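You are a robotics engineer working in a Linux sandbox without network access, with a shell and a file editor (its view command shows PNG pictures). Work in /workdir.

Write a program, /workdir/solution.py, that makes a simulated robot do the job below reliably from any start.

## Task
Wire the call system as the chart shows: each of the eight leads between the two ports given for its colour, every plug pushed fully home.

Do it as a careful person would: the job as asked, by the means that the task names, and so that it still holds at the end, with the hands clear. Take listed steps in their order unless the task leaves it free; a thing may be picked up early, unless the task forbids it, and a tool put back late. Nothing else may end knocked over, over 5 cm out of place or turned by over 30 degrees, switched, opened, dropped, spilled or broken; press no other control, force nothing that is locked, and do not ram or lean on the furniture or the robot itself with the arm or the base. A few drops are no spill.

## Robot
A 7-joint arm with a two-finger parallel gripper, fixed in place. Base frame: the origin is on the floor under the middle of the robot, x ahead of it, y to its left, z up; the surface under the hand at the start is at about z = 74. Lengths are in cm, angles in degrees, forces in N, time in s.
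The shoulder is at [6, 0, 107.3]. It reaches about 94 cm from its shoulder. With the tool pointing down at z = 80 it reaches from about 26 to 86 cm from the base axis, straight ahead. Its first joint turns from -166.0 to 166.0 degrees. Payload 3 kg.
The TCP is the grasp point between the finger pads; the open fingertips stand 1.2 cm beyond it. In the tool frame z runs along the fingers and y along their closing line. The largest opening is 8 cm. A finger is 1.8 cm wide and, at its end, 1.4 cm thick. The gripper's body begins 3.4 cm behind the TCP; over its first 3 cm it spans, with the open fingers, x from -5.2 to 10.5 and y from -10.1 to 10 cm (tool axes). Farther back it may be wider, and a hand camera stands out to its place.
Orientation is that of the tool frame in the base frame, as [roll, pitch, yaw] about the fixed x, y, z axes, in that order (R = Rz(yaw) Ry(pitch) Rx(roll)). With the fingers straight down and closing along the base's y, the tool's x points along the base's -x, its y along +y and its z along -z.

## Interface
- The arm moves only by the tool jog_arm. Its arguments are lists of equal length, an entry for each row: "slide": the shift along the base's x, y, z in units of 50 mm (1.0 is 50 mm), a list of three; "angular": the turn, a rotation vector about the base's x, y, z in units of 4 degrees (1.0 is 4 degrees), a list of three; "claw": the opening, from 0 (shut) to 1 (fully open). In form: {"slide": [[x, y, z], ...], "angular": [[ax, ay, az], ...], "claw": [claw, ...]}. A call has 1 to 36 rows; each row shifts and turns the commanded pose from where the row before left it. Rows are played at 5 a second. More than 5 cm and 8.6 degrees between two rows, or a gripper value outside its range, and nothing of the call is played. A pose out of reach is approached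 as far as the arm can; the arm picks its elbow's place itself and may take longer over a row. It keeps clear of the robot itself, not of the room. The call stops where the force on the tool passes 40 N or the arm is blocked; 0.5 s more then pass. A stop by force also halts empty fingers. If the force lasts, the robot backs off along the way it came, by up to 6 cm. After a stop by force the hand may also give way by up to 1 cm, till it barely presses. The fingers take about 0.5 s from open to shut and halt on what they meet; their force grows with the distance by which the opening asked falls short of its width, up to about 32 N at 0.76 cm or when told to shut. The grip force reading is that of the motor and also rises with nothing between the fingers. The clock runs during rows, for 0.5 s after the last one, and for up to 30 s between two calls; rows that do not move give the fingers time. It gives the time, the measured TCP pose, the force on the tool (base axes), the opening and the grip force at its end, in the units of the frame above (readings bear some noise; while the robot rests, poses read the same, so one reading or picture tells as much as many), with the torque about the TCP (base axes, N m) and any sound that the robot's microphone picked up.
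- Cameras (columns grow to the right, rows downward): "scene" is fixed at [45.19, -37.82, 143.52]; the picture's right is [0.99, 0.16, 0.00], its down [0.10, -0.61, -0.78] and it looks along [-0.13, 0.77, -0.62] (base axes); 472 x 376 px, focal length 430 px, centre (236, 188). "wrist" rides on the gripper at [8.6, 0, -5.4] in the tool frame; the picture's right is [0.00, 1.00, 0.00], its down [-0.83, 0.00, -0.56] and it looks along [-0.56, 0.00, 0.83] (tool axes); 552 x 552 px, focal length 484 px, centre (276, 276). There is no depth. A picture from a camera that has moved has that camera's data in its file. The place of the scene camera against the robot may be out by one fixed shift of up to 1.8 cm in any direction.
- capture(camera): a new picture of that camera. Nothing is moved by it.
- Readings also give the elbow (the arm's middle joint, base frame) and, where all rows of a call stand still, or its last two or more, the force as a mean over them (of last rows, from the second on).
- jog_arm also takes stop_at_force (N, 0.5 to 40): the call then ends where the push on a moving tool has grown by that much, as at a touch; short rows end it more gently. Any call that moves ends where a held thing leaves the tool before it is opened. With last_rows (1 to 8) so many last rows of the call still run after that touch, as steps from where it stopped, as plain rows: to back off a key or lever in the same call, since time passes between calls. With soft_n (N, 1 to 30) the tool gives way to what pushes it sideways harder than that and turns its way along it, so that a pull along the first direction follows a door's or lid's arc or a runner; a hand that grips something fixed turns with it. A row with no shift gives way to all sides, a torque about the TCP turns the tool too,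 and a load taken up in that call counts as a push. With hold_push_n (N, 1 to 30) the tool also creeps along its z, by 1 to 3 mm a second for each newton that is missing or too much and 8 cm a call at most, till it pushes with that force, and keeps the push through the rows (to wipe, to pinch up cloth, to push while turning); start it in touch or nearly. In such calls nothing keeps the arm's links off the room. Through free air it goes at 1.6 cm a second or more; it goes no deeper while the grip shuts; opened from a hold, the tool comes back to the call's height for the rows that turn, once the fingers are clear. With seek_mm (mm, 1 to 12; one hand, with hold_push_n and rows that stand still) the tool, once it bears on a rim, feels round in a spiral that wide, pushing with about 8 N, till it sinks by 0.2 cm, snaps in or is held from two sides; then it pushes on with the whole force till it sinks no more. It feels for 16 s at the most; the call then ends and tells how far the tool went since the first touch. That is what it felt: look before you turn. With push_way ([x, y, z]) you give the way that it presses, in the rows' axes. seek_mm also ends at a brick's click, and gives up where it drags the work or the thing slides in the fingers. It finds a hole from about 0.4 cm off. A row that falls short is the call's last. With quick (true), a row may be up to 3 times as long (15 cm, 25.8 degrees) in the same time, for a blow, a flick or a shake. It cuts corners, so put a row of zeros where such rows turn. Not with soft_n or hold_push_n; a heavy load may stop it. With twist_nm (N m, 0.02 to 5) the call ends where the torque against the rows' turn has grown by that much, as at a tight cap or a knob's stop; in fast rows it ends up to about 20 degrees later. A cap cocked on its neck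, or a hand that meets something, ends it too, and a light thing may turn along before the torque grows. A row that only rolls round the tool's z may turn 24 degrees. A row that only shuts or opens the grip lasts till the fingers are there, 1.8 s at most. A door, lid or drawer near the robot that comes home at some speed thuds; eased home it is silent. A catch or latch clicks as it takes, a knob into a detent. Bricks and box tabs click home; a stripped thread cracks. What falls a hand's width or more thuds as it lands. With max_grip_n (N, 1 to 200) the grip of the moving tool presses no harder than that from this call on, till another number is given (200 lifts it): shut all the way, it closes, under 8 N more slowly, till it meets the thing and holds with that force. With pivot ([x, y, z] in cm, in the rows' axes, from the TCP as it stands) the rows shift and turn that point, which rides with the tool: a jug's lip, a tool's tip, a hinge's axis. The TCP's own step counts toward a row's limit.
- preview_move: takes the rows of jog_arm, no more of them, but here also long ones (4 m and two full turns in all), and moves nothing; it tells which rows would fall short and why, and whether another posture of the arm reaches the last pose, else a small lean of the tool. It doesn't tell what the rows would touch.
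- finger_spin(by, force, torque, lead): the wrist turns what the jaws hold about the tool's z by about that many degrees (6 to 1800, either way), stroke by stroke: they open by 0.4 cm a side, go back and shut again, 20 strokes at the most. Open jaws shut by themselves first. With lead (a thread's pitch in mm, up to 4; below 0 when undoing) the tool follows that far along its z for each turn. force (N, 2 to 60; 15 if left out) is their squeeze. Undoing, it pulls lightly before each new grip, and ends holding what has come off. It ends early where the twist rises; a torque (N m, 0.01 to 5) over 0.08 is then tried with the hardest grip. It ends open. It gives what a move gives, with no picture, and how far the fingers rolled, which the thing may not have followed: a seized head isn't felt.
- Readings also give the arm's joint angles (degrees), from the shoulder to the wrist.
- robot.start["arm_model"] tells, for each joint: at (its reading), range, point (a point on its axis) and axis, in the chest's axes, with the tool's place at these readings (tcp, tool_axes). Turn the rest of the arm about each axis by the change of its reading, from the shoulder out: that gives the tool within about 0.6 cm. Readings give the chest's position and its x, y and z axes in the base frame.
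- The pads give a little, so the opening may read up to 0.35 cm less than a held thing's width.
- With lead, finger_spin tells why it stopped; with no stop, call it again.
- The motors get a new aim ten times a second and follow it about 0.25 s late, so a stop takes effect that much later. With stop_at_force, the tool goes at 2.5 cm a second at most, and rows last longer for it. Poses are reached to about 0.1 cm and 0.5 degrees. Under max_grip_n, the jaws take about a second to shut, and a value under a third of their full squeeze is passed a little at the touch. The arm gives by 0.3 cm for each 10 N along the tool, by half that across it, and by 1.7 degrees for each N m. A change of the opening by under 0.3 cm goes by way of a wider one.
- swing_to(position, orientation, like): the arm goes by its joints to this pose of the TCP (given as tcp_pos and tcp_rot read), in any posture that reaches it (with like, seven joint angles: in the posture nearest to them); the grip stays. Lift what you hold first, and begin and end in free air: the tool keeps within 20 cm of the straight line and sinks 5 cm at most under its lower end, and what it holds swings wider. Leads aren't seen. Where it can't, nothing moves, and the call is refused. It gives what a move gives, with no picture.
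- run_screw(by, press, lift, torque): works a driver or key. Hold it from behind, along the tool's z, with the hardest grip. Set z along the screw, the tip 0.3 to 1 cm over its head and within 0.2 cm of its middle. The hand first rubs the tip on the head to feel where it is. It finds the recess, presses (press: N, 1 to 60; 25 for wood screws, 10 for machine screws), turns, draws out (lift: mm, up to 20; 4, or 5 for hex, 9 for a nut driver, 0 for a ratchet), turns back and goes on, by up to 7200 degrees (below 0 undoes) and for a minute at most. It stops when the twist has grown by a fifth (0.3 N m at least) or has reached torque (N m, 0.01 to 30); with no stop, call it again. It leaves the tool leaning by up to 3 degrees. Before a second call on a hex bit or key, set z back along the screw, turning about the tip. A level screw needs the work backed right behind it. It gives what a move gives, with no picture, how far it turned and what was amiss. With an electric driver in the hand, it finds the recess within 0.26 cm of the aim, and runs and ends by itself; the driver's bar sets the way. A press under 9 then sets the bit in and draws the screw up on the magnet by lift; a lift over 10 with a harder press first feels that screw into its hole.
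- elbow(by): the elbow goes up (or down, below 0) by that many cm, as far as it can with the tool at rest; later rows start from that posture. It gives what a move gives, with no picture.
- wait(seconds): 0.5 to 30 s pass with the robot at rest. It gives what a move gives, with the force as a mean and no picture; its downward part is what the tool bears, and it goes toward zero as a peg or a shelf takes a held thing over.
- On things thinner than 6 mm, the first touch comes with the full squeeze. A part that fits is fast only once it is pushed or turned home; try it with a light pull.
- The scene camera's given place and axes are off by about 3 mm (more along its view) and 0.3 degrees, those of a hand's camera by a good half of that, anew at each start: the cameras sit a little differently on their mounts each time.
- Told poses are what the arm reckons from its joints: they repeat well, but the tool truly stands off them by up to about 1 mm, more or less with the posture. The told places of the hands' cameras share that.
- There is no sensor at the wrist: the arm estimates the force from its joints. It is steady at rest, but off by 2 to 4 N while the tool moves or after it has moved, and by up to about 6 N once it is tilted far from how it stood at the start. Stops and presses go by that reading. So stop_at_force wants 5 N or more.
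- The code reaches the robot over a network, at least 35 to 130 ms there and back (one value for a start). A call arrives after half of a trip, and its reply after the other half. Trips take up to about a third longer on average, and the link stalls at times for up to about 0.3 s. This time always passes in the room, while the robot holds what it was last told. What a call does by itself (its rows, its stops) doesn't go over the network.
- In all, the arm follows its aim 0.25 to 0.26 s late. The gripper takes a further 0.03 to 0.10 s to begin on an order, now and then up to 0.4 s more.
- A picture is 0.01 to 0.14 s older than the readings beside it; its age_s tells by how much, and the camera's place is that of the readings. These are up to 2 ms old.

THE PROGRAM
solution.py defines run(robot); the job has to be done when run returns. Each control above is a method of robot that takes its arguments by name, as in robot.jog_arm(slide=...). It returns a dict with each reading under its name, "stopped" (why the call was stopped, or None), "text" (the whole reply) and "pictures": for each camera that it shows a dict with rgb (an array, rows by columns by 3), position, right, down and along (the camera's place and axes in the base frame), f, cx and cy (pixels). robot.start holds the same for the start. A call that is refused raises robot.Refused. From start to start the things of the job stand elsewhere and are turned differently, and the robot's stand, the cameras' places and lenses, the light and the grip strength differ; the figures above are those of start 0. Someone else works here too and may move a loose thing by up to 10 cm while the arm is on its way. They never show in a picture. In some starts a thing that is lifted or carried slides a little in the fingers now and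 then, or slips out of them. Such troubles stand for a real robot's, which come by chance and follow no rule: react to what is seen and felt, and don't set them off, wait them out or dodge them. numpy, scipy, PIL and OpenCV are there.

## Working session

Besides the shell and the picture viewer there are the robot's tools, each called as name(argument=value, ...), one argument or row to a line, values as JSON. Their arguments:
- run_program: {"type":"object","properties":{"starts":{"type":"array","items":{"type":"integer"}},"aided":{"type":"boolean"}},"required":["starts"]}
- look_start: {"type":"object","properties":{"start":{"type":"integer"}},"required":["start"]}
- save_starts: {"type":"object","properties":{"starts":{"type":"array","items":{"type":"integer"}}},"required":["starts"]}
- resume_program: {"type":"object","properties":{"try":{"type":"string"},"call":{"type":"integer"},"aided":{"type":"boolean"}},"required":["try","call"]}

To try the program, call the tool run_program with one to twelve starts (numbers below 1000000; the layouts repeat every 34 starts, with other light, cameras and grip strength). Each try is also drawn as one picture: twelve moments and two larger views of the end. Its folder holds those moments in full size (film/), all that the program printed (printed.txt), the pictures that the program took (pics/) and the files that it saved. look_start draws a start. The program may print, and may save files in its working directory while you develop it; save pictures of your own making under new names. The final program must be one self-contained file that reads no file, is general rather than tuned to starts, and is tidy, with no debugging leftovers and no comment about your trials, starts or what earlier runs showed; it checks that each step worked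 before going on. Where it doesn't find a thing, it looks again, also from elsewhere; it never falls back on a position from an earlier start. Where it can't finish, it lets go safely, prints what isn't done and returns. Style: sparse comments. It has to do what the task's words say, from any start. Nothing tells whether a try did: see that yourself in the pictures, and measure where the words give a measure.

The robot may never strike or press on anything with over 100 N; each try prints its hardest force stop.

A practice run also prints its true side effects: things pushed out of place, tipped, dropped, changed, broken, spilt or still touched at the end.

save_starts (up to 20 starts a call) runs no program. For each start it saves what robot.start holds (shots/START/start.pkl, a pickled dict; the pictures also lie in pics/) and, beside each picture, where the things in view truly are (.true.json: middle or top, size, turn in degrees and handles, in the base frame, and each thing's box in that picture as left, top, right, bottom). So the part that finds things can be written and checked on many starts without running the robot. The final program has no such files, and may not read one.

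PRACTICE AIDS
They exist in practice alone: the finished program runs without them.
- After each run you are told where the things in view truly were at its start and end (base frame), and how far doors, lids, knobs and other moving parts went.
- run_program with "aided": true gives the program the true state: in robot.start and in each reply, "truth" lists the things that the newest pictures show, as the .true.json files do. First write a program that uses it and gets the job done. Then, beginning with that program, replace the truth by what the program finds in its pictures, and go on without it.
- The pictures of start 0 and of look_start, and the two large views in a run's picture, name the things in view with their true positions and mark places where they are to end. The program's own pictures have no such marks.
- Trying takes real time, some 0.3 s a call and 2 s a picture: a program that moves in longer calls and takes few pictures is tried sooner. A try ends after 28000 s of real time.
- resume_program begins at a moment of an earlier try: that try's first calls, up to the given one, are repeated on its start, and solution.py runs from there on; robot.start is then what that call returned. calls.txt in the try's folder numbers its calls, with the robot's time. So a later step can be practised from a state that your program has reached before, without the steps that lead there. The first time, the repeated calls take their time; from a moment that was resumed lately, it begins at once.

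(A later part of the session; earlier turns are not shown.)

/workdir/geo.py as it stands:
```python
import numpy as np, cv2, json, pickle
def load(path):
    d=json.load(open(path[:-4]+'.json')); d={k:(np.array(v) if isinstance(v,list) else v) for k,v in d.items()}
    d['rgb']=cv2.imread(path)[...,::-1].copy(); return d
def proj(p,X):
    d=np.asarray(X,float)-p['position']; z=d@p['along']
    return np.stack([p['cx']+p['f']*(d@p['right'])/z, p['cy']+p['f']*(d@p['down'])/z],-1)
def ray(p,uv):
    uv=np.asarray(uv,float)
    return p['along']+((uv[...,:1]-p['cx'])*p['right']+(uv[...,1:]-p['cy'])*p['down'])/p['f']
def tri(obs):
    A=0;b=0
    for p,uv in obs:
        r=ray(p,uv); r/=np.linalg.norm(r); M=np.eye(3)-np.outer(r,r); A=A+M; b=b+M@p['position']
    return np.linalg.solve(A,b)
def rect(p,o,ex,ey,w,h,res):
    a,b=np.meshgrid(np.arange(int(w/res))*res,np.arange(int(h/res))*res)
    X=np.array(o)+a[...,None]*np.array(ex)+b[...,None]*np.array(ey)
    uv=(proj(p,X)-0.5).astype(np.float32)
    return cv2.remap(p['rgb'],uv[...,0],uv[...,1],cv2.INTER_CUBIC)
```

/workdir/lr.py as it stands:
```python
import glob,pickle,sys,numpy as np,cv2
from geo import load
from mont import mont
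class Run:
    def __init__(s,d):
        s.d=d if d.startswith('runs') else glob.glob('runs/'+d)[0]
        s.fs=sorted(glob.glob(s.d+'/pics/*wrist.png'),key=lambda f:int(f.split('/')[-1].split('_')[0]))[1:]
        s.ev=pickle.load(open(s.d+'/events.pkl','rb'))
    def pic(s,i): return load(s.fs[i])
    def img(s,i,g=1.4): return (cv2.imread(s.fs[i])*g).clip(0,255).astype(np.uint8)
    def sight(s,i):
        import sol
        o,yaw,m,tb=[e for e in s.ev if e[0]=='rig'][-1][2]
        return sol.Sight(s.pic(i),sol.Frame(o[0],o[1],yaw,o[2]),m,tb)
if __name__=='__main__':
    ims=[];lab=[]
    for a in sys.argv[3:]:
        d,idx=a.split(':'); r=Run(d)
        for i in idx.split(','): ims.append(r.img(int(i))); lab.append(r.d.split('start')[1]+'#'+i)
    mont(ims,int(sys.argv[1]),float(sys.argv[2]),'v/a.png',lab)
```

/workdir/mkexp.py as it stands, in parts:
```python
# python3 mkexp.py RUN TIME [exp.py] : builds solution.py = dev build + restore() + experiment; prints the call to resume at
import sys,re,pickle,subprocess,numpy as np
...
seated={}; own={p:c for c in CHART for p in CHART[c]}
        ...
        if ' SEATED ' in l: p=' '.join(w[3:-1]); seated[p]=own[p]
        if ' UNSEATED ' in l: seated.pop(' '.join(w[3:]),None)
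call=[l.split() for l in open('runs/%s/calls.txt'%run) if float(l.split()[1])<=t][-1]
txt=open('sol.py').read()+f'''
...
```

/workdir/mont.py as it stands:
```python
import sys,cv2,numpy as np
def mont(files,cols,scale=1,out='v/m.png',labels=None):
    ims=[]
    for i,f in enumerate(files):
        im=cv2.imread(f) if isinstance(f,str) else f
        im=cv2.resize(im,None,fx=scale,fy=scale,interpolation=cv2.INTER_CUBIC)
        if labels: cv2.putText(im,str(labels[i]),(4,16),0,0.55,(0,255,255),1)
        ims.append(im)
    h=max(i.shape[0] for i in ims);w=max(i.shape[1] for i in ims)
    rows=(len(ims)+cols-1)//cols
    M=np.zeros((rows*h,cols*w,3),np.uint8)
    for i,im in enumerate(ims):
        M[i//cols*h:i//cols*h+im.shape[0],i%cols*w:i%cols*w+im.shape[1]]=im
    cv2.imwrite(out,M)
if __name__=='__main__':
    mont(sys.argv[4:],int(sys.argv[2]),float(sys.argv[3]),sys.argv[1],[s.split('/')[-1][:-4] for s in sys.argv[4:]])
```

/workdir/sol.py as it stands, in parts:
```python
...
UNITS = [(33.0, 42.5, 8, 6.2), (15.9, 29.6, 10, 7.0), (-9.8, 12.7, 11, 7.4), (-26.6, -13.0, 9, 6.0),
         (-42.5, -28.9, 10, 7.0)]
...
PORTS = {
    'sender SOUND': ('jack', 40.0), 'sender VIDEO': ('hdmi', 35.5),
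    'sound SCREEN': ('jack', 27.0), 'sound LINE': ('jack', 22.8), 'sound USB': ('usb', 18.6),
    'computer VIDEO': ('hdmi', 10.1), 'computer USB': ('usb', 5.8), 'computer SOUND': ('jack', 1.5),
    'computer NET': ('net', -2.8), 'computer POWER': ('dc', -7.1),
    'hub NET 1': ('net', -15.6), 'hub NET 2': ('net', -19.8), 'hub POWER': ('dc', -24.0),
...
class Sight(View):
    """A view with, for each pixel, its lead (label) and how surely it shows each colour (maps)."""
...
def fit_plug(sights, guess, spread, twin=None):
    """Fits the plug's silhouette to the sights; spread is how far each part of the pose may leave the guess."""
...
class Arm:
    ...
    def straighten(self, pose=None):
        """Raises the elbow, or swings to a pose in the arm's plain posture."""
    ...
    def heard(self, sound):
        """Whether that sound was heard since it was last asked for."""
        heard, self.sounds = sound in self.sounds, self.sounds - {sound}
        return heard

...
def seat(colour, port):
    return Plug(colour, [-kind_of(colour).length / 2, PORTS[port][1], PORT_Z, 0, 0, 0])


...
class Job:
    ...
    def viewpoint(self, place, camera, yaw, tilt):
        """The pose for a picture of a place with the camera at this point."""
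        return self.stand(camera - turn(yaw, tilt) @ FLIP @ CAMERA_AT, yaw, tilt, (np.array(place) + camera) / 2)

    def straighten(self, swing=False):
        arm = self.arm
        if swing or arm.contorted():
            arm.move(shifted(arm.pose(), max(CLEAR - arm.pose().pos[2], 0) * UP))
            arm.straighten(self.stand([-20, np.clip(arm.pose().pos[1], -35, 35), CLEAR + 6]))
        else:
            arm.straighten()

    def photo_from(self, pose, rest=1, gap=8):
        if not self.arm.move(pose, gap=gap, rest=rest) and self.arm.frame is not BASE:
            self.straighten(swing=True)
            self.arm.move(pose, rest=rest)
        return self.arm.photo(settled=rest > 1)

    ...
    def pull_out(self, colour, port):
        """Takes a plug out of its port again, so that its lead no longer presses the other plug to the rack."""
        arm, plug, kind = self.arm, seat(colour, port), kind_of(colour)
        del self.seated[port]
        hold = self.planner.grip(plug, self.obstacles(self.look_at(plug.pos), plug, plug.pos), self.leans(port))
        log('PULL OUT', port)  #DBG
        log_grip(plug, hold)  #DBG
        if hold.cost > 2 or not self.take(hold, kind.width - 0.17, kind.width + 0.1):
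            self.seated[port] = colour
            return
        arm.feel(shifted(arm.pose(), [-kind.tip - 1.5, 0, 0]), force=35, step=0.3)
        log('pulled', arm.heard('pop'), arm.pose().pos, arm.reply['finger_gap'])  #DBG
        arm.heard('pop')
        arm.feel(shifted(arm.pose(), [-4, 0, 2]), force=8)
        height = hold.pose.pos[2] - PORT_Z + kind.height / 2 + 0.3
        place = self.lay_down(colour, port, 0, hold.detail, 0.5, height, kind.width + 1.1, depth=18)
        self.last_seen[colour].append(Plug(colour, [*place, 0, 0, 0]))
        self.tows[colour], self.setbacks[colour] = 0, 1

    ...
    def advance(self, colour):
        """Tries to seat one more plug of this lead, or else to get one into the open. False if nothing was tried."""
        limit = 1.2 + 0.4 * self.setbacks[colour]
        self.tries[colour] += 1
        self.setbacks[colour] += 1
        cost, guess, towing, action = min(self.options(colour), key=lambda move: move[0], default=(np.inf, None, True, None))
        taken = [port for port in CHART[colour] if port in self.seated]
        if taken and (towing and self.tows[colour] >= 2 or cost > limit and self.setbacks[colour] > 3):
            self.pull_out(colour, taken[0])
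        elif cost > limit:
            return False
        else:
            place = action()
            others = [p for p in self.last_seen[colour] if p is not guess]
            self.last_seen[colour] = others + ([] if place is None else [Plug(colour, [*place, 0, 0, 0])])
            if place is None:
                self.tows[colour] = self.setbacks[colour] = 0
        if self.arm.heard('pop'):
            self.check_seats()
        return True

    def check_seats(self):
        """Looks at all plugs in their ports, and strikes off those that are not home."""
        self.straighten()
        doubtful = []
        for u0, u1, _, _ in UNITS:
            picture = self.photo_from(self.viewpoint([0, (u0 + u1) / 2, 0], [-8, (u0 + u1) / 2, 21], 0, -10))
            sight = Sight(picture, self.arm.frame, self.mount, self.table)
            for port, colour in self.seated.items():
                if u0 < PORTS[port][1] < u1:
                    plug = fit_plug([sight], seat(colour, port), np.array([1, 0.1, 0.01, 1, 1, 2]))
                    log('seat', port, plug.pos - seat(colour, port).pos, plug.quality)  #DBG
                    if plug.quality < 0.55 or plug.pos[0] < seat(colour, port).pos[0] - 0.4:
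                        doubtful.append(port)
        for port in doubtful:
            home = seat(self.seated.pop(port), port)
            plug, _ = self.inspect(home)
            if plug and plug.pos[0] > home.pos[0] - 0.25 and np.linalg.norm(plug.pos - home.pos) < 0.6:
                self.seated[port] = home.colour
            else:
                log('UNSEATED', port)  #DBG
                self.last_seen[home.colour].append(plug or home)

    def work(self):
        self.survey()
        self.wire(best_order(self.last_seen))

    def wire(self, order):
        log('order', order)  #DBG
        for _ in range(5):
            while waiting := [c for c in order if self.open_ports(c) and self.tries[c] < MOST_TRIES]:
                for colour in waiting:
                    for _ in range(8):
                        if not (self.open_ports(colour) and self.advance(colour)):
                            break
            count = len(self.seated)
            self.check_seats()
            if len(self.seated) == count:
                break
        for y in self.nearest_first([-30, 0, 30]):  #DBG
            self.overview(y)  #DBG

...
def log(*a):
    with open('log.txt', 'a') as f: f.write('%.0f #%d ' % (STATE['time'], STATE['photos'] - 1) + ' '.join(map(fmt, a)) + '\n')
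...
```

```bash
cd /workdir; python3 - <<'EOF'
p='src/p4_job.py'; s=open(p).read()
a=s.index('    def check_seats('); b=s.index('    def work(')
s=s[:a]+'''    def check_seats(self, slack):
        """Looks at all plugs in their ports, and strikes off those that are out by more than slack. True if none is."""
        def fit(port, pictures):
            sights = [Sight(picture, self.arm.frame, self.mount, self.table) for picture in pictures]
            home = seat(self.seated[port], port)
            plug = fit_plug(sights, home, np.array([1, 0.1, 0.01, 1, 1, 2]))
            log('seat', port, plug.pos - home.pos, plug.quality)  #DBG
            return plug.quality, home.pos[0] - plug.pos[0]

        self.straighten()
        count, fits = len(self.seated), {}
        for u0, u1, _, _ in UNITS:
            picture = self.photo_from(self.viewpoint([0, (u0 + u1) / 2, 0], [-8, (u0 + u1) / 2, 21], 0, -10))
            fits |= {port: fit(port, [picture]) for port in self.seated if u0 < PORTS[port][1] < u1}
        for port, (quality, out) in fits.items():
            if quality < 0.45 or out > slack:
                home = seat(self.seated[port], port)
                quality, out = fit(port, [self.photo_from(self.viewpoint(home.pos, home.pos + [-2, y, 13], 0, -10)) for y in (-3, 3)])
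                if quality < 0.3:
                    log('UNSEATED', port)  #DBG
                    del self.seated[port]
                    self.last_seen[home.colour].append(home)
                elif out > slack:
                    self.pull_out(home.colour, port)
        return len(self.seated) == count

'''+s[b:]
s=s.replace('''        if self.arm.heard('pop'):
            self.check_seats()
''','''        if self.arm.heard('pop'):
            self.check_seats(0.35)
''')
s=s.replace('''        for _ in range(5):
            while waiting''','''        for rounds_left in reversed(range(5)):
            while waiting''')
s=s.replace('''            count = len(self.seated)
            self.check_seats()
            if len(self.seated) == count:
                break
''','''            if self.check_seats(0.6 if rounds_left else np.inf):
                break
''')
s=s.replace("        log('PULL OUT', port)  #DBG","        log('PULL OUT', port)  #DBG")
open(p,'w').write(s)
s=open('mkexp.py').read().replace("if ' UNSEATED ' in l: seated.pop(' '.join(w[3:]),None)","if ' UNSEATED ' in l: seated.pop(' '.join(w[3:]),None)\n        if ' PULL OUT ' in l: seated.pop(' '.join(w[4:]),None)")
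open('mkexp.py','w').write(s)
EOF
python3 build.py dev; python3 build.py dev sol.py; python3 -c "import sol"
```

```text
(no output)
```

run_program(
  starts=[27,14,12,0,4,6],
)

```text
start 27: the program ran to its end; ended at 1155 s after 549 calls; force stops 1, the hardest at 40 N; side effects: none; picture: runs/024_start27/film.png
truly, at the start (base frame, cm): white lead middle [3.6, 57.8, 74.3]; white plug middle [10.1, 67.9, 74.6], turned -43.0 degrees; white plug middle [13.3, 64.9, 74.6], turned -43.0 degrees; pink lead middle [18.1, 47.6, 74.5]; pink plug middle [16.5, 59.7, 74.6], turned -4.0 degrees; pink plug middle [20.3, 59.6, 74.6], turned -7.0 degrees; purple lead middle [21.1, 48.8, 74.4]; purple plug middle [30.6, 56.3, 74.6], turned -66.0 degrees; purple plug middle [32.5, 52.1, 74.6], turned -58.0 degrees; green lead middle [28.6, 42.2, 74.3]; green plug middle [38.0, 50.1, 74.6], turned -60.0 degrees; green plug middle [40.1, 46.3, 74.6], turned -60.0 degrees; red lead middle [35.6, 27.7, 74.3]; red plug middle [43.4, 36.8, 74.6], turned -51.0 degrees; red plug middle [46.2, 33.4, 74.6], turned -51.0 degrees; blue lead middle [47.6, 26.2, 74.3]
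truly, at the end (base frame, cm): white lead middle [33.1, 49.1, 76.5]; white plug middle [34.3, 61.3, 77.5], turned -45.0 degrees; pink lead middle [20.8, 62.5, 77.0]; pink plug middle [19.4, 76.6, 77.5], turned -44.0 degrees; pink plug middle [28.6, 67.4, 77.5], turned -45.0 degrees; purple lead middle [26.4, 59.4, 76.9]; purple plug middle [22.4, 73.2, 77.6], turned -44.0 degrees; purple plug middle [40.3, 55.3, 77.5], turned -46.0 degrees; green lead middle [29.9, 53.7, 76.6]; green plug middle [31.5, 64.5, 77.5], turned -45.0 degrees; red lead middle [54.0, 27.5, 76.1]; red plug middle [69.8, 25.9, 77.5], turned -45.0 degrees; blue lead middle [46.0, 33.6, 75.7]; orange lead middle [62.1, 19.0, 76.1]; orange plug middle [72.7, 23.0, 77.5], turned 135.0 degrees; yellow lead middle [60.9, 19.8, 75.7]
All eight leads are plugged in.

start 14: the program ran to its end; ended at 1041 s after 510 calls; force stops 0; side effects: none; picture: runs/024_start14/film.png
truly, at the start (base frame, cm): white lead middle [10.9, 51.0, 74.2]; white plug middle [12.4, 62.9, 74.6], turned -18.0 degrees; white plug middle [16.6, 61.6, 74.6], turned -18.0 degrees; pink lead middle [14.6, 65.4, 74.6]; pink plug middle [25.2, 71.2, 74.6], turned -71.0 degrees; pink plug middle [26.7, 67.1, 74.6], turned -71.0 degrees; purple lead middle [24.1, 50.7, 74.3]; purple plug middle [31.9, 59.8, 74.6], turned -51.0 degrees; purple plug middle [34.7, 56.4, 74.6], turned -51.0 degrees; green lead middle [31.8, 43.7, 74.3]; green plug middle [39.0, 53.6, 74.6], turned -47.0 degrees; green plug middle [42.0, 50.4, 74.6], turned -47.0 degrees; red lead middle [38.6, 38.5, 74.3]; red plug middle [48.4, 45.6, 74.6], turned -65.0 degrees; red plug middle [50.2, 41.6, 74.6], turned -65.0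 degrees; blue lead middle [49.0, 25.1, 74.3]
truly, at the end (base frame, cm): white lead middle [32.2, 58.6, 76.7]; white plug middle [37.9, 64.9, 77.5], turned -45.0 degrees; white plug middle [46.7, 55.9, 77.5], turned -53.0 degrees; pink lead middle [22.8, 67.8, 77.6]; pink plug middle [22.9, 80.2, 77.5], turned -45.0 degrees; pink plug middle [32.1, 71.0, 77.5], turned -45.0 degrees; purple lead middle [29.6, 60.4, 75.9]; purple plug middle [25.9, 76.8, 77.5], turned -44.0 degrees; purple plug middle [43.9, 58.9, 77.5], turned -45.0 degrees; green lead middle [33.8, 54.9, 75.8]; green plug middle [35.0, 68.0, 77.5], turned -45.0 degrees; green plug middle [50.1, 53.0, 77.5], turned -46.0 degrees; red lead middle [57.6, 31.0, 76.1]; red plug middle [56.1, 46.7, 77.5], turned -44.0 degrees; red plug middle [73.3, 29.5, 77.5], turned -45.0 degrees; blue lead middle [49.7, 36.9, 75.8]
All eight leads are plugged in.

start 12: the program ran to its end; ended at 2403 s after 1259 calls; force stops 0; side effects: none; picture: runs/024_start12/film.png
truly, at the start (base frame, cm): white lead middle [-1.2, 59.2, 74.3]; white plug middle [8.5, 66.2, 74.6], turned -65.0 degrees; white plug middle [10.4, 62.2, 74.6], turned -65.0 degrees; pink lead middle [17.6, 48.8, 74.3]; pink plug middle [21.8, 60.3, 74.6], turned -31.0 degrees; pink plug middle [25.6, 58.1, 74.6], turned -31.0 degrees; purple lead middle [19.0, 39.0, 74.3]; purple plug middle [22.9, 50.3, 74.6], turned -29.0 degrees; purple plug middle [26.7, 48.2, 74.6], turned -29.0 degrees; green lead middle [25.0, 33.6, 74.4]; green plug middle [30.5, 44.5, 74.6], turned -35.0 degrees; green plug middle [34.0, 41.8, 74.6], turned -44.0 degrees; red lead middle [28.7, 30.5, 74.3]; red plug middle [39.5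, 35.5, 74.6], turned -74.0 degrees; red plug middle [40.8, 31.3, 74.6], turned -76.0 degrees; blue lead middle [43.6, 19.5, 74.3]
truly, at the end (base frame, cm): white lead middle [31.6, 35.2, 76.5]; white plug middle [39.8, 48.8, 77.5], turned -45.0 degrees; white plug middle [18.2, 30.7, 74.9], turned 161.0 degrees; pink lead middle [12.7, 59.8, 75.6]; pink plug middle [15.8, 73.1, 77.5], turned -44.0 degrees; pink plug middle [25.0, 63.9, 77.5], turned -45.0 degrees; purple lead middle [21.0, 53.9, 75.8]; purple plug middle [18.8, 69.7, 77.5], turned -44.0 degrees; purple plug middle [36.8, 51.8, 77.5], turned -46.0 degrees; green lead middle [28.0, 45.7, 75.8]; green plug middle [28.0, 60.9, 77.5], turned -45.0 degrees; green plug middle [43.1, 45.9, 77.5], turned -45.0 degrees; red lead middle [49.9, 24.4, 75.5]; red plug middle [49.0, 39.5, 77.4], turned -41.0 degrees; red plug middle [66.1, 22.4, 77.5], turned -49.0 degrees; blue lead middle [45.0, 31.7, 75.5]
Not done: white plug in sound USB

start 0: the program ran to its end; ended at 1000 s after 478 calls; force stops 0; side effects: none; picture: runs/024_start0/film.png
truly, at the start (base frame, cm): white lead middle [6.0, 59.8, 74.3]; white plug middle [15.2, 67.5, 74.6], turned -61.0 degrees; white plug middle [17.4, 63.7, 74.6], turned -61.0 degrees; pink lead middle [14.1, 55.8, 74.3]; pink plug middle [24.1, 62.9, 74.6], turned -65.0 degrees; pink plug middle [25.9, 58.9, 74.6], turned -65.0 degrees; purple lead middle [20.7, 44.8, 74.3]; purple plug middle [27.5, 54.7, 74.6], turned -45.0 degrees; purple plug middle [30.6, 51.5, 74.6], turned -45.0 degrees; green lead middle [29.0, 38.3, 74.3]; green plug middle [35.7, 48.5, 74.6], turned -44.0 degrees; green plug middle [38.9, 45.5,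 74.6], turned -44.0 degrees; red lead middle [40.2, 33.8, 74.3]; red plug middle [44.8, 44.9, 74.6], turned -33.0 degrees; red plug middle [48.5, 42.5, 74.6], turned -33.0 degrees; blue lead middle [41.5, 24.4, 74.3]
truly, at the end (base frame, cm): white lead middle [28.9, 53.8, 76.6]; white plug middle [34.3, 61.3, 77.4], turned -46.0 degrees; white plug middle [43.4, 52.3, 77.5], turned -45.0 degrees; pink lead middle [18.7, 62.1, 75.8]; pink plug middle [19.4, 76.6, 77.5], turned -45.0 degrees; pink plug middle [28.6, 67.4, 77.5], turned -45.0 degrees; purple lead middle [25.2, 57.0, 76.0]; purple plug middle [22.4, 73.3, 77.5], turned -44.0 degrees; purple plug middle [40.3, 55.3, 77.5], turned -46.0 degrees; green lead middle [31.5, 49.3, 75.8]; green plug middle [31.5, 64.5, 77.5], turned -45.0 degrees; green plug middle [46.6, 49.4, 77.5], turned -45.0 degrees; red lead middle [54.1, 27.3, 76.2]; red plug middle [52.5, 43.1, 77.5], turned -43.0 degrees; red plug middle [69.8, 25.9, 77.5], turned -46.0 degrees; blue lead middle [46.2, 33.3, 75.7]
All eight leads are plugged in.

start 4: the program ran to its end; ended at 1746 s after 870 calls; force stops 0; side effects: none; picture: runs/024_start4/film.png
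truly, at the start (base frame, cm): white lead middle [2.3, 53.6, 74.3]; white plug middle [10.5, 62.4, 74.6], turned -53.0 degrees; white plug middle [13.1, 58.9, 74.6], turned -53.0 degrees; pink lead middle [11.8, 40.5, 74.3]; pink plug middle [18.1, 51.1, 74.6], turned -41.0 degrees; pink plug middle [21.4, 48.2, 74.6], turned -41.0 degrees; purple lead middle [20.7, 39.4, 74.3]; purple plug middle [28.0, 48.9, 74.6], turned -48.0 degrees; purple plug middle [31.0, 45.6, 74.6], turned -48.0 degrees; green lead middle [29.7, 32.4, 74.3]; green plug middle [36.8, 42.3, 74.6], turned -46.0 degrees; green plug middle [39.9, 39.2, 74.6], turned -46.0 degrees; red lead middle [35.7, 20.3, 74.3]; red plug middle [40.8, 30.9, 74.6], turned -42.0 degrees; red plug middle [44.8, 28.5, 74.6], turned -35.0 degrees; blue lead middle [41.3, 21.1, 74.3]
truly, at the end (base frame, cm): white lead middle [27.6, 38.4, 76.3]; white plug middle [43.4, 45.2, 77.4], turned -45.0 degrees; white plug middle [14.7, 46.1, 74.9], turned -162.0 degrees; pink lead middle [15.9, 56.6, 75.6]; pink plug middle [19.4, 69.6, 77.5], turned -45.0 degrees; pink plug middle [28.6, 60.4, 77.5], turned -45.0 degrees; purple lead middle [24.4, 50.4, 75.8]; purple plug middle [22.4, 66.2, 77.5], turned -45.0 degrees; purple plug middle [40.3, 48.3, 77.5], turned -45.0 degrees; green lead middle [31.5, 42.2, 75.8]; green plug middle [31.5, 57.4, 77.5], turned -45.0 degrees; green plug middle [46.6, 42.4, 77.5], turned -45.0 degrees; red lead middle [54.2, 20.3, 76.2]; red plug middle [52.5, 36.1, 77.5], turned -45.0 degrees; red plug middle [69.7, 18.9, 77.5], turned -46.0 degrees; blue lead middle [45.8, 26.7, 75.7]
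Not done: white plug in sound USB

start 6: the program ran to its end; ended at 1570 s after 791 calls; force stops 1, the hardest at 40 N; side effects: none; picture: runs/024_start6/film.png
truly, at the start (base frame, cm): white lead middle [-2.1, 53.1, 74.3]; white plug middle [3.0, 63.9, 74.6], turned -35.0 degrees; white plug middle [6.6, 61.4, 74.6], turned -36.0 degrees; pink lead middle [7.6, 57.2, 74.3]; pink plug middle [12.6, 68.7, 74.6], turned -45.0 degrees; pink plug middle [15.7, 65.6, 74.6], turned -45.0 degrees; purple lead middle [9.0, 43.1, 74.3]; purple plug middle [19.3, 49.1, 74.6], turned -70.0 degrees; purple plug middle [20.8, 45.0, 74.6], turned -70.0 degrees; green lead middle [26.6, 40.6, 74.3]; green plug middle [33.2, 50.9, 74.6], turned -43.0 degrees; green plug middle [36.5, 47.9, 74.6], turned -43.0 degrees; red lead middle [33.0, 28.8, 74.3]; red plug middle [38.6, 39.4, 74.6], turned -38.0 degrees; red plug middle [42.0, 36.7, 74.6], turned -38.0 degrees; blue lead middle [34.3, 21.2, 74.3]
truly, at the end (base frame, cm): white lead middle [22.5, 53.8, 78.3]; white plug middle [36.3, 52.3, 77.6], turned -46.0 degrees; white plug middle [27.3, 61.3, 77.5], turned -45.0 degrees; pink lead middle [13.9, 61.7, 77.2]; pink plug middle [12.3, 76.6, 77.5], turned -44.0 degrees; pink plug middle [21.5, 67.4, 77.5], turned -44.0 degrees; purple lead middle [18.5, 57.5, 77.0]; purple plug middle [15.3, 73.3, 77.5], turned -45.0 degrees; purple plug middle [33.3, 55.3, 77.5], turned -45.0 degrees; green lead middle [24.4, 49.4, 75.8]; green plug middle [24.5, 64.5, 77.5], turned -45.0 degrees; green plug middle [39.5, 49.4, 77.5], turned -45.0 degrees; red lead middle [47.3, 27.0, 76.2]; red plug middle [45.5, 43.1, 77.5], turned -42.0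 degrees; red plug middle [62.7, 25.9, 77.5], turned -44.0 degrees; blue lead middle [39.1, 33.4, 75.8]
All eight leads are plugged in.
```

```bash
cd /workdir; cat > sl.py <<'EOF'
# one line per attempt
import sys,re,glob
def r0(s): return re.sub(r'(-?\d+\.\d+)',lambda m:'%.0f'%float(m.group(1)),s)
def brief(l):
    w=l.split(); t=' '.join(w[2:]); k=w[2] if len(w)>2 else ''
    v=lambda i=0:re.findall(r'\[([^\]]+)\]',t)[i].split()
    if k=='find': return None
    if k=='inspect': p=v(); return '%s(%.1f %.1f %.1f y%.0f p%.0f r%.0f)'%(w[1],*map(float,p))
    if k=='grip': return 'g'+w[3]
    if k=='pinch': return w[1]+'p'+w[3]+('' if w[3]=='inf' else '@'+r0(' '.join(v()[:2]))+' b'+re.search(r'behind \(\S+ (\S+)0\)',t).group(1))
    if k=='take': return 'TAKE'+w[3]
    if k=='spot': return 'spot '+r0(w[3]+' '+w[4])
    if k=='!move': return '!'+('POP' if 'pop' in t else '')+('LIM'+re.search(r'limit at (\d+)',t).group(1) if 'limit at' in t else 'left' if 'left the' in t or 'leaves' in t else 'F' if 'force' in t else t.split(')')[-1][:25] if 'pop' not in t else '')+'('+r0(' '.join(v()))+')'
    if k=='!reach': return '!reach'
    if k=='insert': return 'ins'+w[3][0]+('' if w[3]=='True' else ' '.join(v()))
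    if k=='push': return 'push'+w[3][0]
    if k=='seat': return None if float(w[-1])>0.45 and float(v()[0])>-0.4 else 'seat?'+' '.join(w[3:5])+' '+v()[0]+' q'+w[-1]
    if k in('held','calibrated','rack','pulled'): return None
    if k in('SWING','SNAG'): return k
    return t[:90]
for d in sys.argv[1:]:
  d,*rg=d.split(':'); lo,hi=(list(map(int,rg))+[0,99999][len(rg):])
  for f in sorted(glob.glob('runs/'+d+'/log.txt')):
    L=[l for l in open(f).read().splitlines() if not (l.startswith('0 ') and 'SEATED' in l)]; print('==',f,L[-1].split()[:2])
    blocks=[];cur=[];ok=[]
    for l in L:
        if ' find ' in l and cur: blocks.append(cur); cur=[]
        cur.append(l)
    blocks.append(cur)
    for b in blocks:
        t='\n'.join(b); w=b[0].split()
        if not lo<=int(w[0])<=hi: continue
        if 'SEATED' in t and not re.search('!|SWING|push|SNAG|UNSEATED|PULL|Trace',t):
            ok.append(w[3]+('*' if 'pinch' in t else '')); continue
        if ok: print('  ok:',' '.join(ok)); ok=[]
        print('  ',w[0],w[1],' '.join(w[3:5]) if w[2]=='find' else '',' '.join(filter(None,map(brief,b)))[:330])
    if ok: print('  ok:',' '.join(ok))
EOF
python3 sl.py 024_start12 024_start4
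```

```text
== runs/024_start12/log.txt ['2394', '#366']
   14 #3  order (yellow orange red blue pink purple green white)
  ok: yellow yellow
   159 #24 orange 1 #27(-16.3 -23.7 0.6 y12 p2 r1) g0.47 TAKE1.02 !left(-19 -24 8) LOST
  ok: orange
   240 #34 orange 1 #37(-17.1 -19.3 0.6 y12 p-0 r2) g0.16 !F(-17 -20 2) TAKE-1
  ok: orange red
   364 #49 red 1 #52(-4.1 -9.3 0.6 y12 p-0 r4) g0.59 TAKE0.00
   402 #56 red 3 #59(-3.8 -7.8 0.6 y16 p6 r-1) gnone #62p0.18@-7 -9 b3.6 TAKE0.35 spot -15 -14 SWING
  ok: red blue
   568 #78 blue 1 #81(-2.1 -16.7 0.5 y46 p1 r-5) gnone #84p0.44@-9 -19 b8.6 TAKE0.35 spot -12 -14 !F(-16 -13 2)
   613 #86 blue 1 #89(-2.5 -17.0 0.6 y31 p1 r-2) gnone #92p0.29@-9 -18 b6.6 TAKE0.35 spot -17 -21 !F(-16 -18 2)
   659 #94 blue 1 #97(-4.0 -22.7 0.6 y-2 p1 r-2) g30.12 #100p0.38@-10 -20 b7.1 PULL OUT computer NET g0.00 TAKE1.54 !POP(-5 -3 4) spot -23 -9
   719 #105 blue 1 #108(-2.6 -23.6 0.6 y26 p4 r-2) gnone #111(-22.2 -7.8 0.8 y41 p-0 r140) g0.41 #114p0.64@-7 -25 b5.1 TAKE0.35 spot -10 -4 !F(-10 -17 2) !F(-7 -20 13) SNAG
  ok: blue*
   845 #131 blue 1 #134(-2.5 -17.8 0.6 y35 p3 r-3) gnone #137p1.00@-7 -20 b5.1 #140p0.72@-13 -16 b12.6 TAKE0.35 spot -11 -13 !F(-16 -13 2)
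   898 #143 blue 2 #146(-4.3 -20.1 0.5 y4 p1 r-4) g11.68 #149p0.54@-12 -16 b9.6 TAKE0.35 spot -17 -10 !F(-16 -13 2)
  ok: pink pink purple purple green green white
   1294 #186 white 1 #189(-12.8 35.9 0.9 y14 p-1 r30) g1.99 #192p1.07@-21 31 b10.1 #195p0.94@-21 31 b10.6
  ok: blue
   1368 #201 white 1 #204(-12.7 35.9 0.9 y14 p-1 r31) g1.89 #207p1.02@-21 31 b10.1 #210p0.94@-21 31 b10.6 TAKE0.38 spot -14 22 !F(-21 29 3)
   1421 #212 white 1 #215(-18.8 38.0 1.2 y93 p8 r32) g0.28 TAKE1.09
   1457 #217 white 1 #220(-19.2 37.9 1.2 y100 p9 r32) g0.86 TAKE1.09
   1492 #222 white 1 #225(-19.5 37.8 1.1 y107 p8 r30) g1.13 #228p0.51@-19 34 b4.6 TAKE0.35 spot -20 24 SWING
   1544 #230 white 1 #233(-21.4 27.9 1.4 y79 p15 r35) g0.34 TAKE1.09
   1577 #235 white 1 #238(-21.7 28.0 1.4 y86 p14 r36) g0.95 TAKE1.09 SWING
   1612 #240 white 1 #243(-21.9 27.9 1.3 y89 p11 r31) g1.01 #246p0.10@-22 25 b3.1 PULL OUT sound USB g0.00 TAKE1.54 !POP(-4 19 4) spot -23 17
  ok: white
   1720 #256 white 1 #259(-21.6 27.8 1.3 y82 p12 r34) g1.05 #262p0.17@-22 25 b3.1 TAKE0.48 spot -24 24
   1764 #264 white 1 #267(-25.9 24.3 1.3 y83 p3 r35) g0.33 TAKE1.09
   1797 #269 white 1 #272(-25.9 24.3 1.3 y87 p6 r34) g0.94 TAKE1.09 SWING
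   1832 #274 white 1 #277(-25.7 23.8 1.2 y91 p8 r32) g0.99 TAKE1.06
   1866 #279 white 1 #282(-25.6 23.6 1.3 y92 p8 r32) g1.50 #285p0.16@-26 20 b3.1 TAKE0.48 spot -24 13
   1912 #287 white 1 #290(-26.6 14.1 1.3 y98 p11 r32) g0.28 TAKE1.09 SWING
   1948 #292 white 1 #295(-26.9 13.9 1.4 y105 p12 r31) g0.86 TAKE1.09
   1982 #297 white 1 #300(-27.2 13.8 1.4 y109 p12 r31) g1.23 #303p0.11@-26 10 b3.6 PULL OUT computer USB g0.00 TAKE1.54 !POP(-4 6 4) spot -18 5
  ok: white
   2088 #315 white 2 #318(-28.3 12.5 0.9 y-187 p1 r-29) g0.60 TAKE1.76
   2128 #321 white 2 #324(-27.8 10.9 1.0 y-184 p7 r-43) g1.08 #327p0.24@-24 11 b3.6 TAKE0.35 spot -25 17 SWING
   2183 #330 white 2 #333(-27.6 17.6 1.4 y93 p12 r31) g0.27 TAKE1.09
   2219 #336 white 2 #339(-27.9 17.4 1.4 y101 p14 r32) g0.83 TAKE1.09
   2258 #342 white 2 #345(-27.8 17.2 1.4 y102 p14 r31) g1.21 #348p0.20@-27 14 b3.1 TAKE0.51 spot -26 7
   2308 #351 white 2 #354(-28.9 8.5 1.4 y109 p13 r31) g0.26 TAKE1.06
   2345 #357 white 2 #360(-29.2 8.3 1.4 y115 p14 r31) g0.87 TAKE1.06 SWING seat?sender SOUND -0.41 q0.63
== runs/024_start4/log.txt ['1737', '#235']
   14 #3  order (yellow orange red blue pink purple green white)
  ok: yellow yellow orange orange red red blue blue pink pink purple purple green green white
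   796 #89 white 1 #92(-15.1 38.1 1.0 y92 p12 r37) g0.65 TAKE1.11
   834 #94 white 1 #97(-15.3 38.4 1.4 y97 p9 r36) g0.99 TAKE1.05
   868 #99 white 1 #102(-15.8 38.6 1.4 y100 p10 r35) g1.11 #105p0.21@-16 34 b4.6 TAKE0.36 spot -21 25
   917 #107 white 1 #110(-22.7 29.3 1.5 y75 p14 r35) g0.34 TAKE1.08
   951 #112 white 1 #115(-22.6 29.3 1.4 y79 p12 r34) g0.96 TAKE1.08 SWING
   985 #117 white 1 #120(-22.9 29.3 1.4 y86 p12 r33) g1.14 #123p0.12@-23 26 b3.1 TAKE0.48 spot -23 16
   1032 #125 white 1 #128(-24.6 19.7 1.3 y102 p12 r30) g0.25 TAKE1.11
   1066 #130 white 1 #133(-24.8 19.6 1.3 y106 p12 r30) g0.90 TAKE1.08
   1101 #135 white 1 #138(-25.0 19.5 1.3 y111 p11 r29) g1.03 #141p0.08@-24 17 b3.1 PULL OUT sound USB g0.00 TAKE1.53 !POP(-4 19 4) spot -22 8
  ok: white
   1210 #151 white 1 #154(-23.0 15.7 1.3 y65 p9 r34) g0.32 TAKE1.08
   1243 #156 white 1 #159(-23.3 15.8 1.2 y70 p7 r32) g0.89 TAKE1.08 SWING
   1278 #161 white 1 #164(-23.6 15.8 1.4 y76 p12 r33) g0.97 TAKE1.08
   1311 #166 white 1 #169(-23.9 15.8 1.4 y80 p12 r32) g1.32 #172p0.13@-25 12 b3.6 TAKE0.36 spot -23 21
   1357 #174 white 1 #177(-23.5 21.5 1.2 y67 p6 r34) g0.34 TAKE1.08
   1390 #179 white 1 #182(-23.8 21.5 1.1 y73 p7 r30) g0.95 TAKE1.11 SWING
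   1425 #184 white 1 #187(-23.8 21.6 0.8 y73 p-2 r95) g1.87 #190p0.18@-25 17 b4.6 TAKE0.36 spot -18 18
   1470 #192 white 1 #195(-18.6 18.7 1.5 y45 p16 r53) g0.67 TAKE1.05
   1504 #197 white 1 #200(-18.6 18.7 0.9 y46 p2 r96) g1.37 #203p0.08@-20 17 b2.6 PULL OUT computer USB g0.00 TAKE1.53 !POP(-4 6 4) spot -18 5
  ok: white
   1609 #213 white 1 #216(-17.6 16.0 0.8 y15 p-3 r90) g1.14 #219p0.03@-20 15 b2.6 TAKE0.54 spot -22 28
   1658 #221 white 1 #224(-22.0 27.1 1.2 y64 p3 r38) g0.39 TAKE1.08
   1691 #226 white 1 #229(-21.5 27.0 1.2 y66 p3 r38) g0.88 TAKE1.08 SWING
```

```bash
cd /workdir; python3 lr.py 4 0.65 024_start4:82,89,91,92,109,110,187,216
```

```text
(no output)
```

View /workdir/v/a.png

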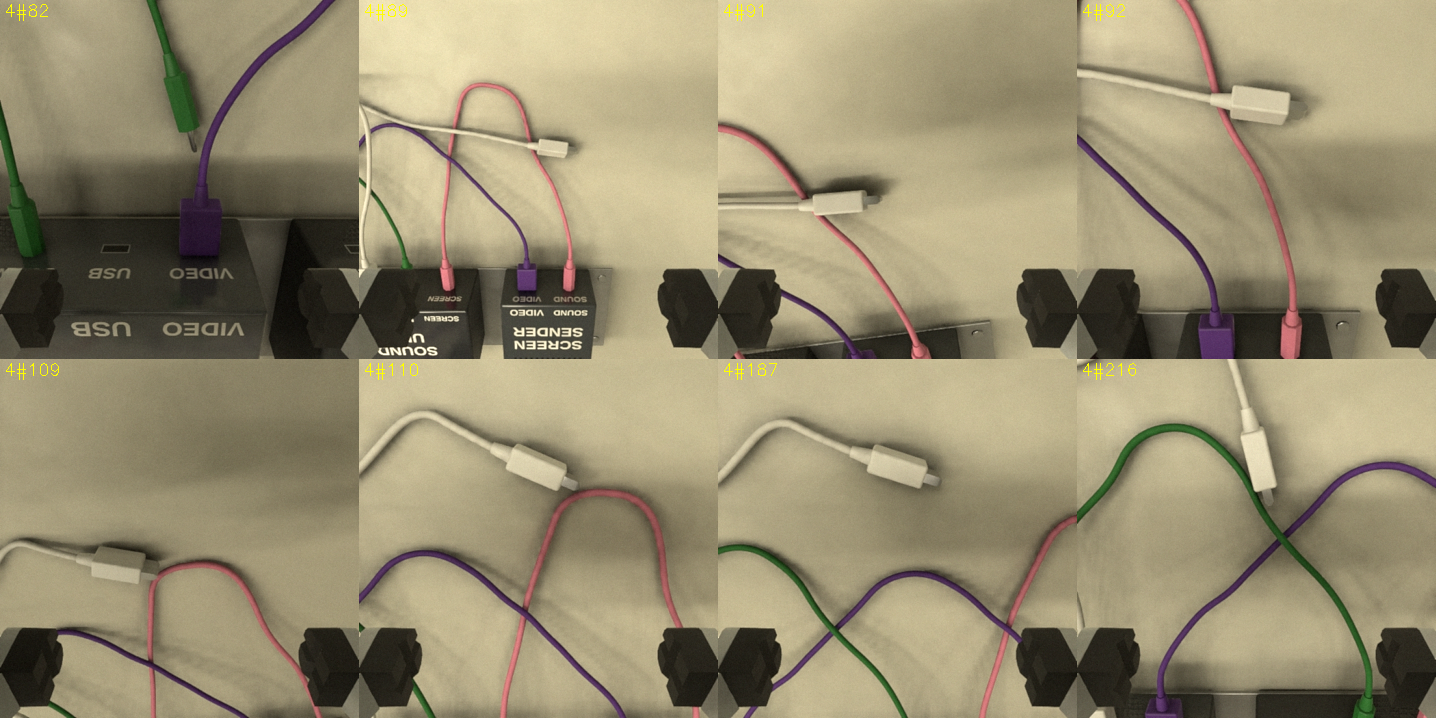

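```bash
cd /workdir; python3 sl.py 024_start27 024_start14 024_start0 024_start6; grep -h -E "LIM|limit at" runs/024_*/log.txt | cut -c1-110
```

```text
== runs/024_start27/log.txt ['1146', '#151']
   13 #3  order (blue yellow orange red pink green purple white)
  ok: blue blue yellow yellow orange orange red red pink
   470 #59 pink 1 #62(-13.7 34.1 0.6 y32 p2 r5) g0.68 !LIM40(-15 33 2) TAKE0.00
  ok: pink green green
   654 #81 purple 1 #84(-7.5 17.9 0.5 y-49 p-1 r1) g0.20 TAKE1.92 !F(-9 28 11) spot -22 24
  ok: purple
   764 #95 purple 2 #98(-21.1 20.7 0.9 y-86 p-2 r98) g1.27 #101p0.41@-20 24 b4.6 TAKE0.00
   811 #104 purple 2 #107(-21.3 19.7 1.1 y-75 p-1 r113) g1.06 #110p0.45@-22 22 b2.6 TAKE0.58 spot -22 32
  ok: purple
   917 #118 white 1 #121(-13.9 40.5 0.6 y4 p-3 r-0) g18.83 #124(-14.3 38.7 0.9 y19 p6 r44) g1.29 #127p0.13@-18 40 b4.1 TAKE0.36 spot -19 32
   981 #129 white 1 #132(-18.6 29.2 0.5 y3 p-3 r3) g1.65 #135(-19.1 32.0 0.5 y-2 p-2 r1) g0.84 TAKE0.00
  ok: white white
== runs/024_start14/log.txt ['1032', '#141']
   13 #3  order (yellow orange red blue green purple white pink)
  ok: yellow yellow orange orange red
   292 #44 red 1 #47(-4.0 -7.7 0.7 y22 p7 r2) gnone #50p0.17@-7 -9 b3.1 TAKE0.36 spot -15 -9
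  ok: red blue
   440 #62 blue 1 #65(-7.1 -8.7 0.6 y23 p-0 r1) g2.00 #68p0.42@-11 -11 b4.6 TAKE0.36 spot -12 -5
  ok: blue
   526 #75 green 1 #78(-8.9 5.4 0.6 y-2 p0 r0) g0.00 TAKE1.10 insF0.24 0.05 0.01 pushF pushT SEATED computer SOUND 9
  ok: green purple purple white white
   834 #105 pink 1 #108(-7.4 29.3 0.7 y36 p-0 r12) g14.87 #111(-8.6 30.4 0.7 y51 p0 r-5) g16.30 #114p1.16@-13 22 b10.1 #117p0.86@-14 19 b13.1 #120p1.22@-13 25 b7.1 #123p0.91@-20 20 b15.6 TAKE0.36 spot -12 39
  ok: pink pink
== runs/024_start0/log.txt ['990', '#127']
   14 #3  order (yellow orange red blue pink purple green white)
  ok: yellow yellow orange
   197 #29 orange 1 #32(-17.3 -28.0 0.6 y-65 p-0 r3) g1.68 #35p0.04@-19 -25 b3.1 TAKE0.51 spot -21 -36
  ok: orange red red blue
   448 #60 blue 1 #63(-5.9 -7.8 0.5 y32 p-0 r-3) g1.33 #66p0.60@-12 -11 b7.1 TAKE0.33 spot -12 -5
  ok: blue pink pink purple purple green green white
   888 #110 white 1 #113(-5.3 29.0 0.5 y46 p-3 r6) g6.29 #116p0.41@-10 25 b6.6 TAKE0.33 spot -8 17
  ok: white
== runs/024_start6/log.txt ['1561', '#236']
   13 #3  order (blue yellow orange red pink purple green white)
  ok: blue blue yellow yellow orange
   300 #41 orange 1 #44(-4.5 -20.1 0.5 y25 p-0 r-4) g3.50 #47p1.03@-12 -24 b9.1 #50p1.91@-19 -28 b16.6
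  ok: red
   379 #56 red 1 #59(-3.9 -3.4 0.5 y52 p0 r-2) gnone #62p0.30@-8 -8 b6.1 TAKE0.35 spot -12 -9
  ok: red pink pink purple purple green green white
   810 #107 white 1 #110(-16.5 34.6 0.6 y81 p2 r13) g1.86 #113p0.07@-17 32 b2.6 TAKE0.58 spot -21 20 !F(-19 28 2)
   854 #115 white 1 #118(-17.1 32.3 0.6 y94 p1 r9) g0.13 TAKE1.54 !F(-18 31 10) spot -13 13 !F(-16 25 10)
   900 #121 white 1 #124(-18.1 28.8 0.5 y92 p1 r5) g0.91 TAKE1.50 !F(-19 26 12) spot -23 14 !F(-19 25 12)
   948 #127 white 1 #130(-19.0 27.8 1.0 y99 p15 r14) g0.25 TAKE1.54 !F(-19 27 12) spot -12 10 !F(-12 10 4) !F(-12 11 4)
   1008 #133 white 1 #136(-13.8 12.3 0.9 y-180 p-1 r-30) g1.75 #139p0.52@-12 16 b8.1 TAKE0.35 spot -16 2
   1064 #142 white 2 not seen close PULL OUT sound USB g0.00 TAKE1.54 !POP(-4 19 4) spot -25 4
   1130 #152 white 3 #155(-18.3 7.5 0.9 y34 p-4 r28) g1.43 #158(-20.1 9.4 0.5 y30 p-4 r5) g10.16 #161p1.38@-22 12 b9.1 #164p1.07@-22 13 b10.6 #167p0.46@-23 8 b3.6 !F(-23 8 2) TAKE0.86
   1207 #169 orange 1 #172(-4.5 -20.2 0.5 y25 p0 r-4) g2.94 #175p1.96@-12 -24 b8.6 #178p1.65@-19 -28 b16.1
   1239 #181 white 3 #184(-18.5 8.4 0.9 y28 p-10 r15) g0.56 TAKE0.00
  ok: white white
   1385 #198 orange 1 #201(-4.5 -20.2 0.5 y25 p-0 r-4) g2.62 #204p2.00@-12 -24 b8.6 #207p1.91@-19 -28 b16.6
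   1409 #208 orange 1 #211(-4.6 -20.2 0.5 y25 p-0 r-3) g2.40 #214p1.96@-12 -24 b8.6 #217p1.85@-19 -28 b16.6 TAKE0.35
   1461 #219 orange 1 #222(-4.0 -21.5 0.6 y27 p0 r-2) g8.83 #225p0.10@-7 -23 b3.6 TAKE0.35 spot -12 -29 !F(-14 -30 2) !LIM40(-12 -28 1)
  ok: orange
489 #62   !move [-15.09 33.22 2.24] None (2.10 0.30 0.30) stopped in row 2: the force on the tool passed its l
1494 #226   !move [-12.35 -28.26 1.25] None (-0.50 -1.00 -1.60) stopped in row 1: the force on the tool passed
```

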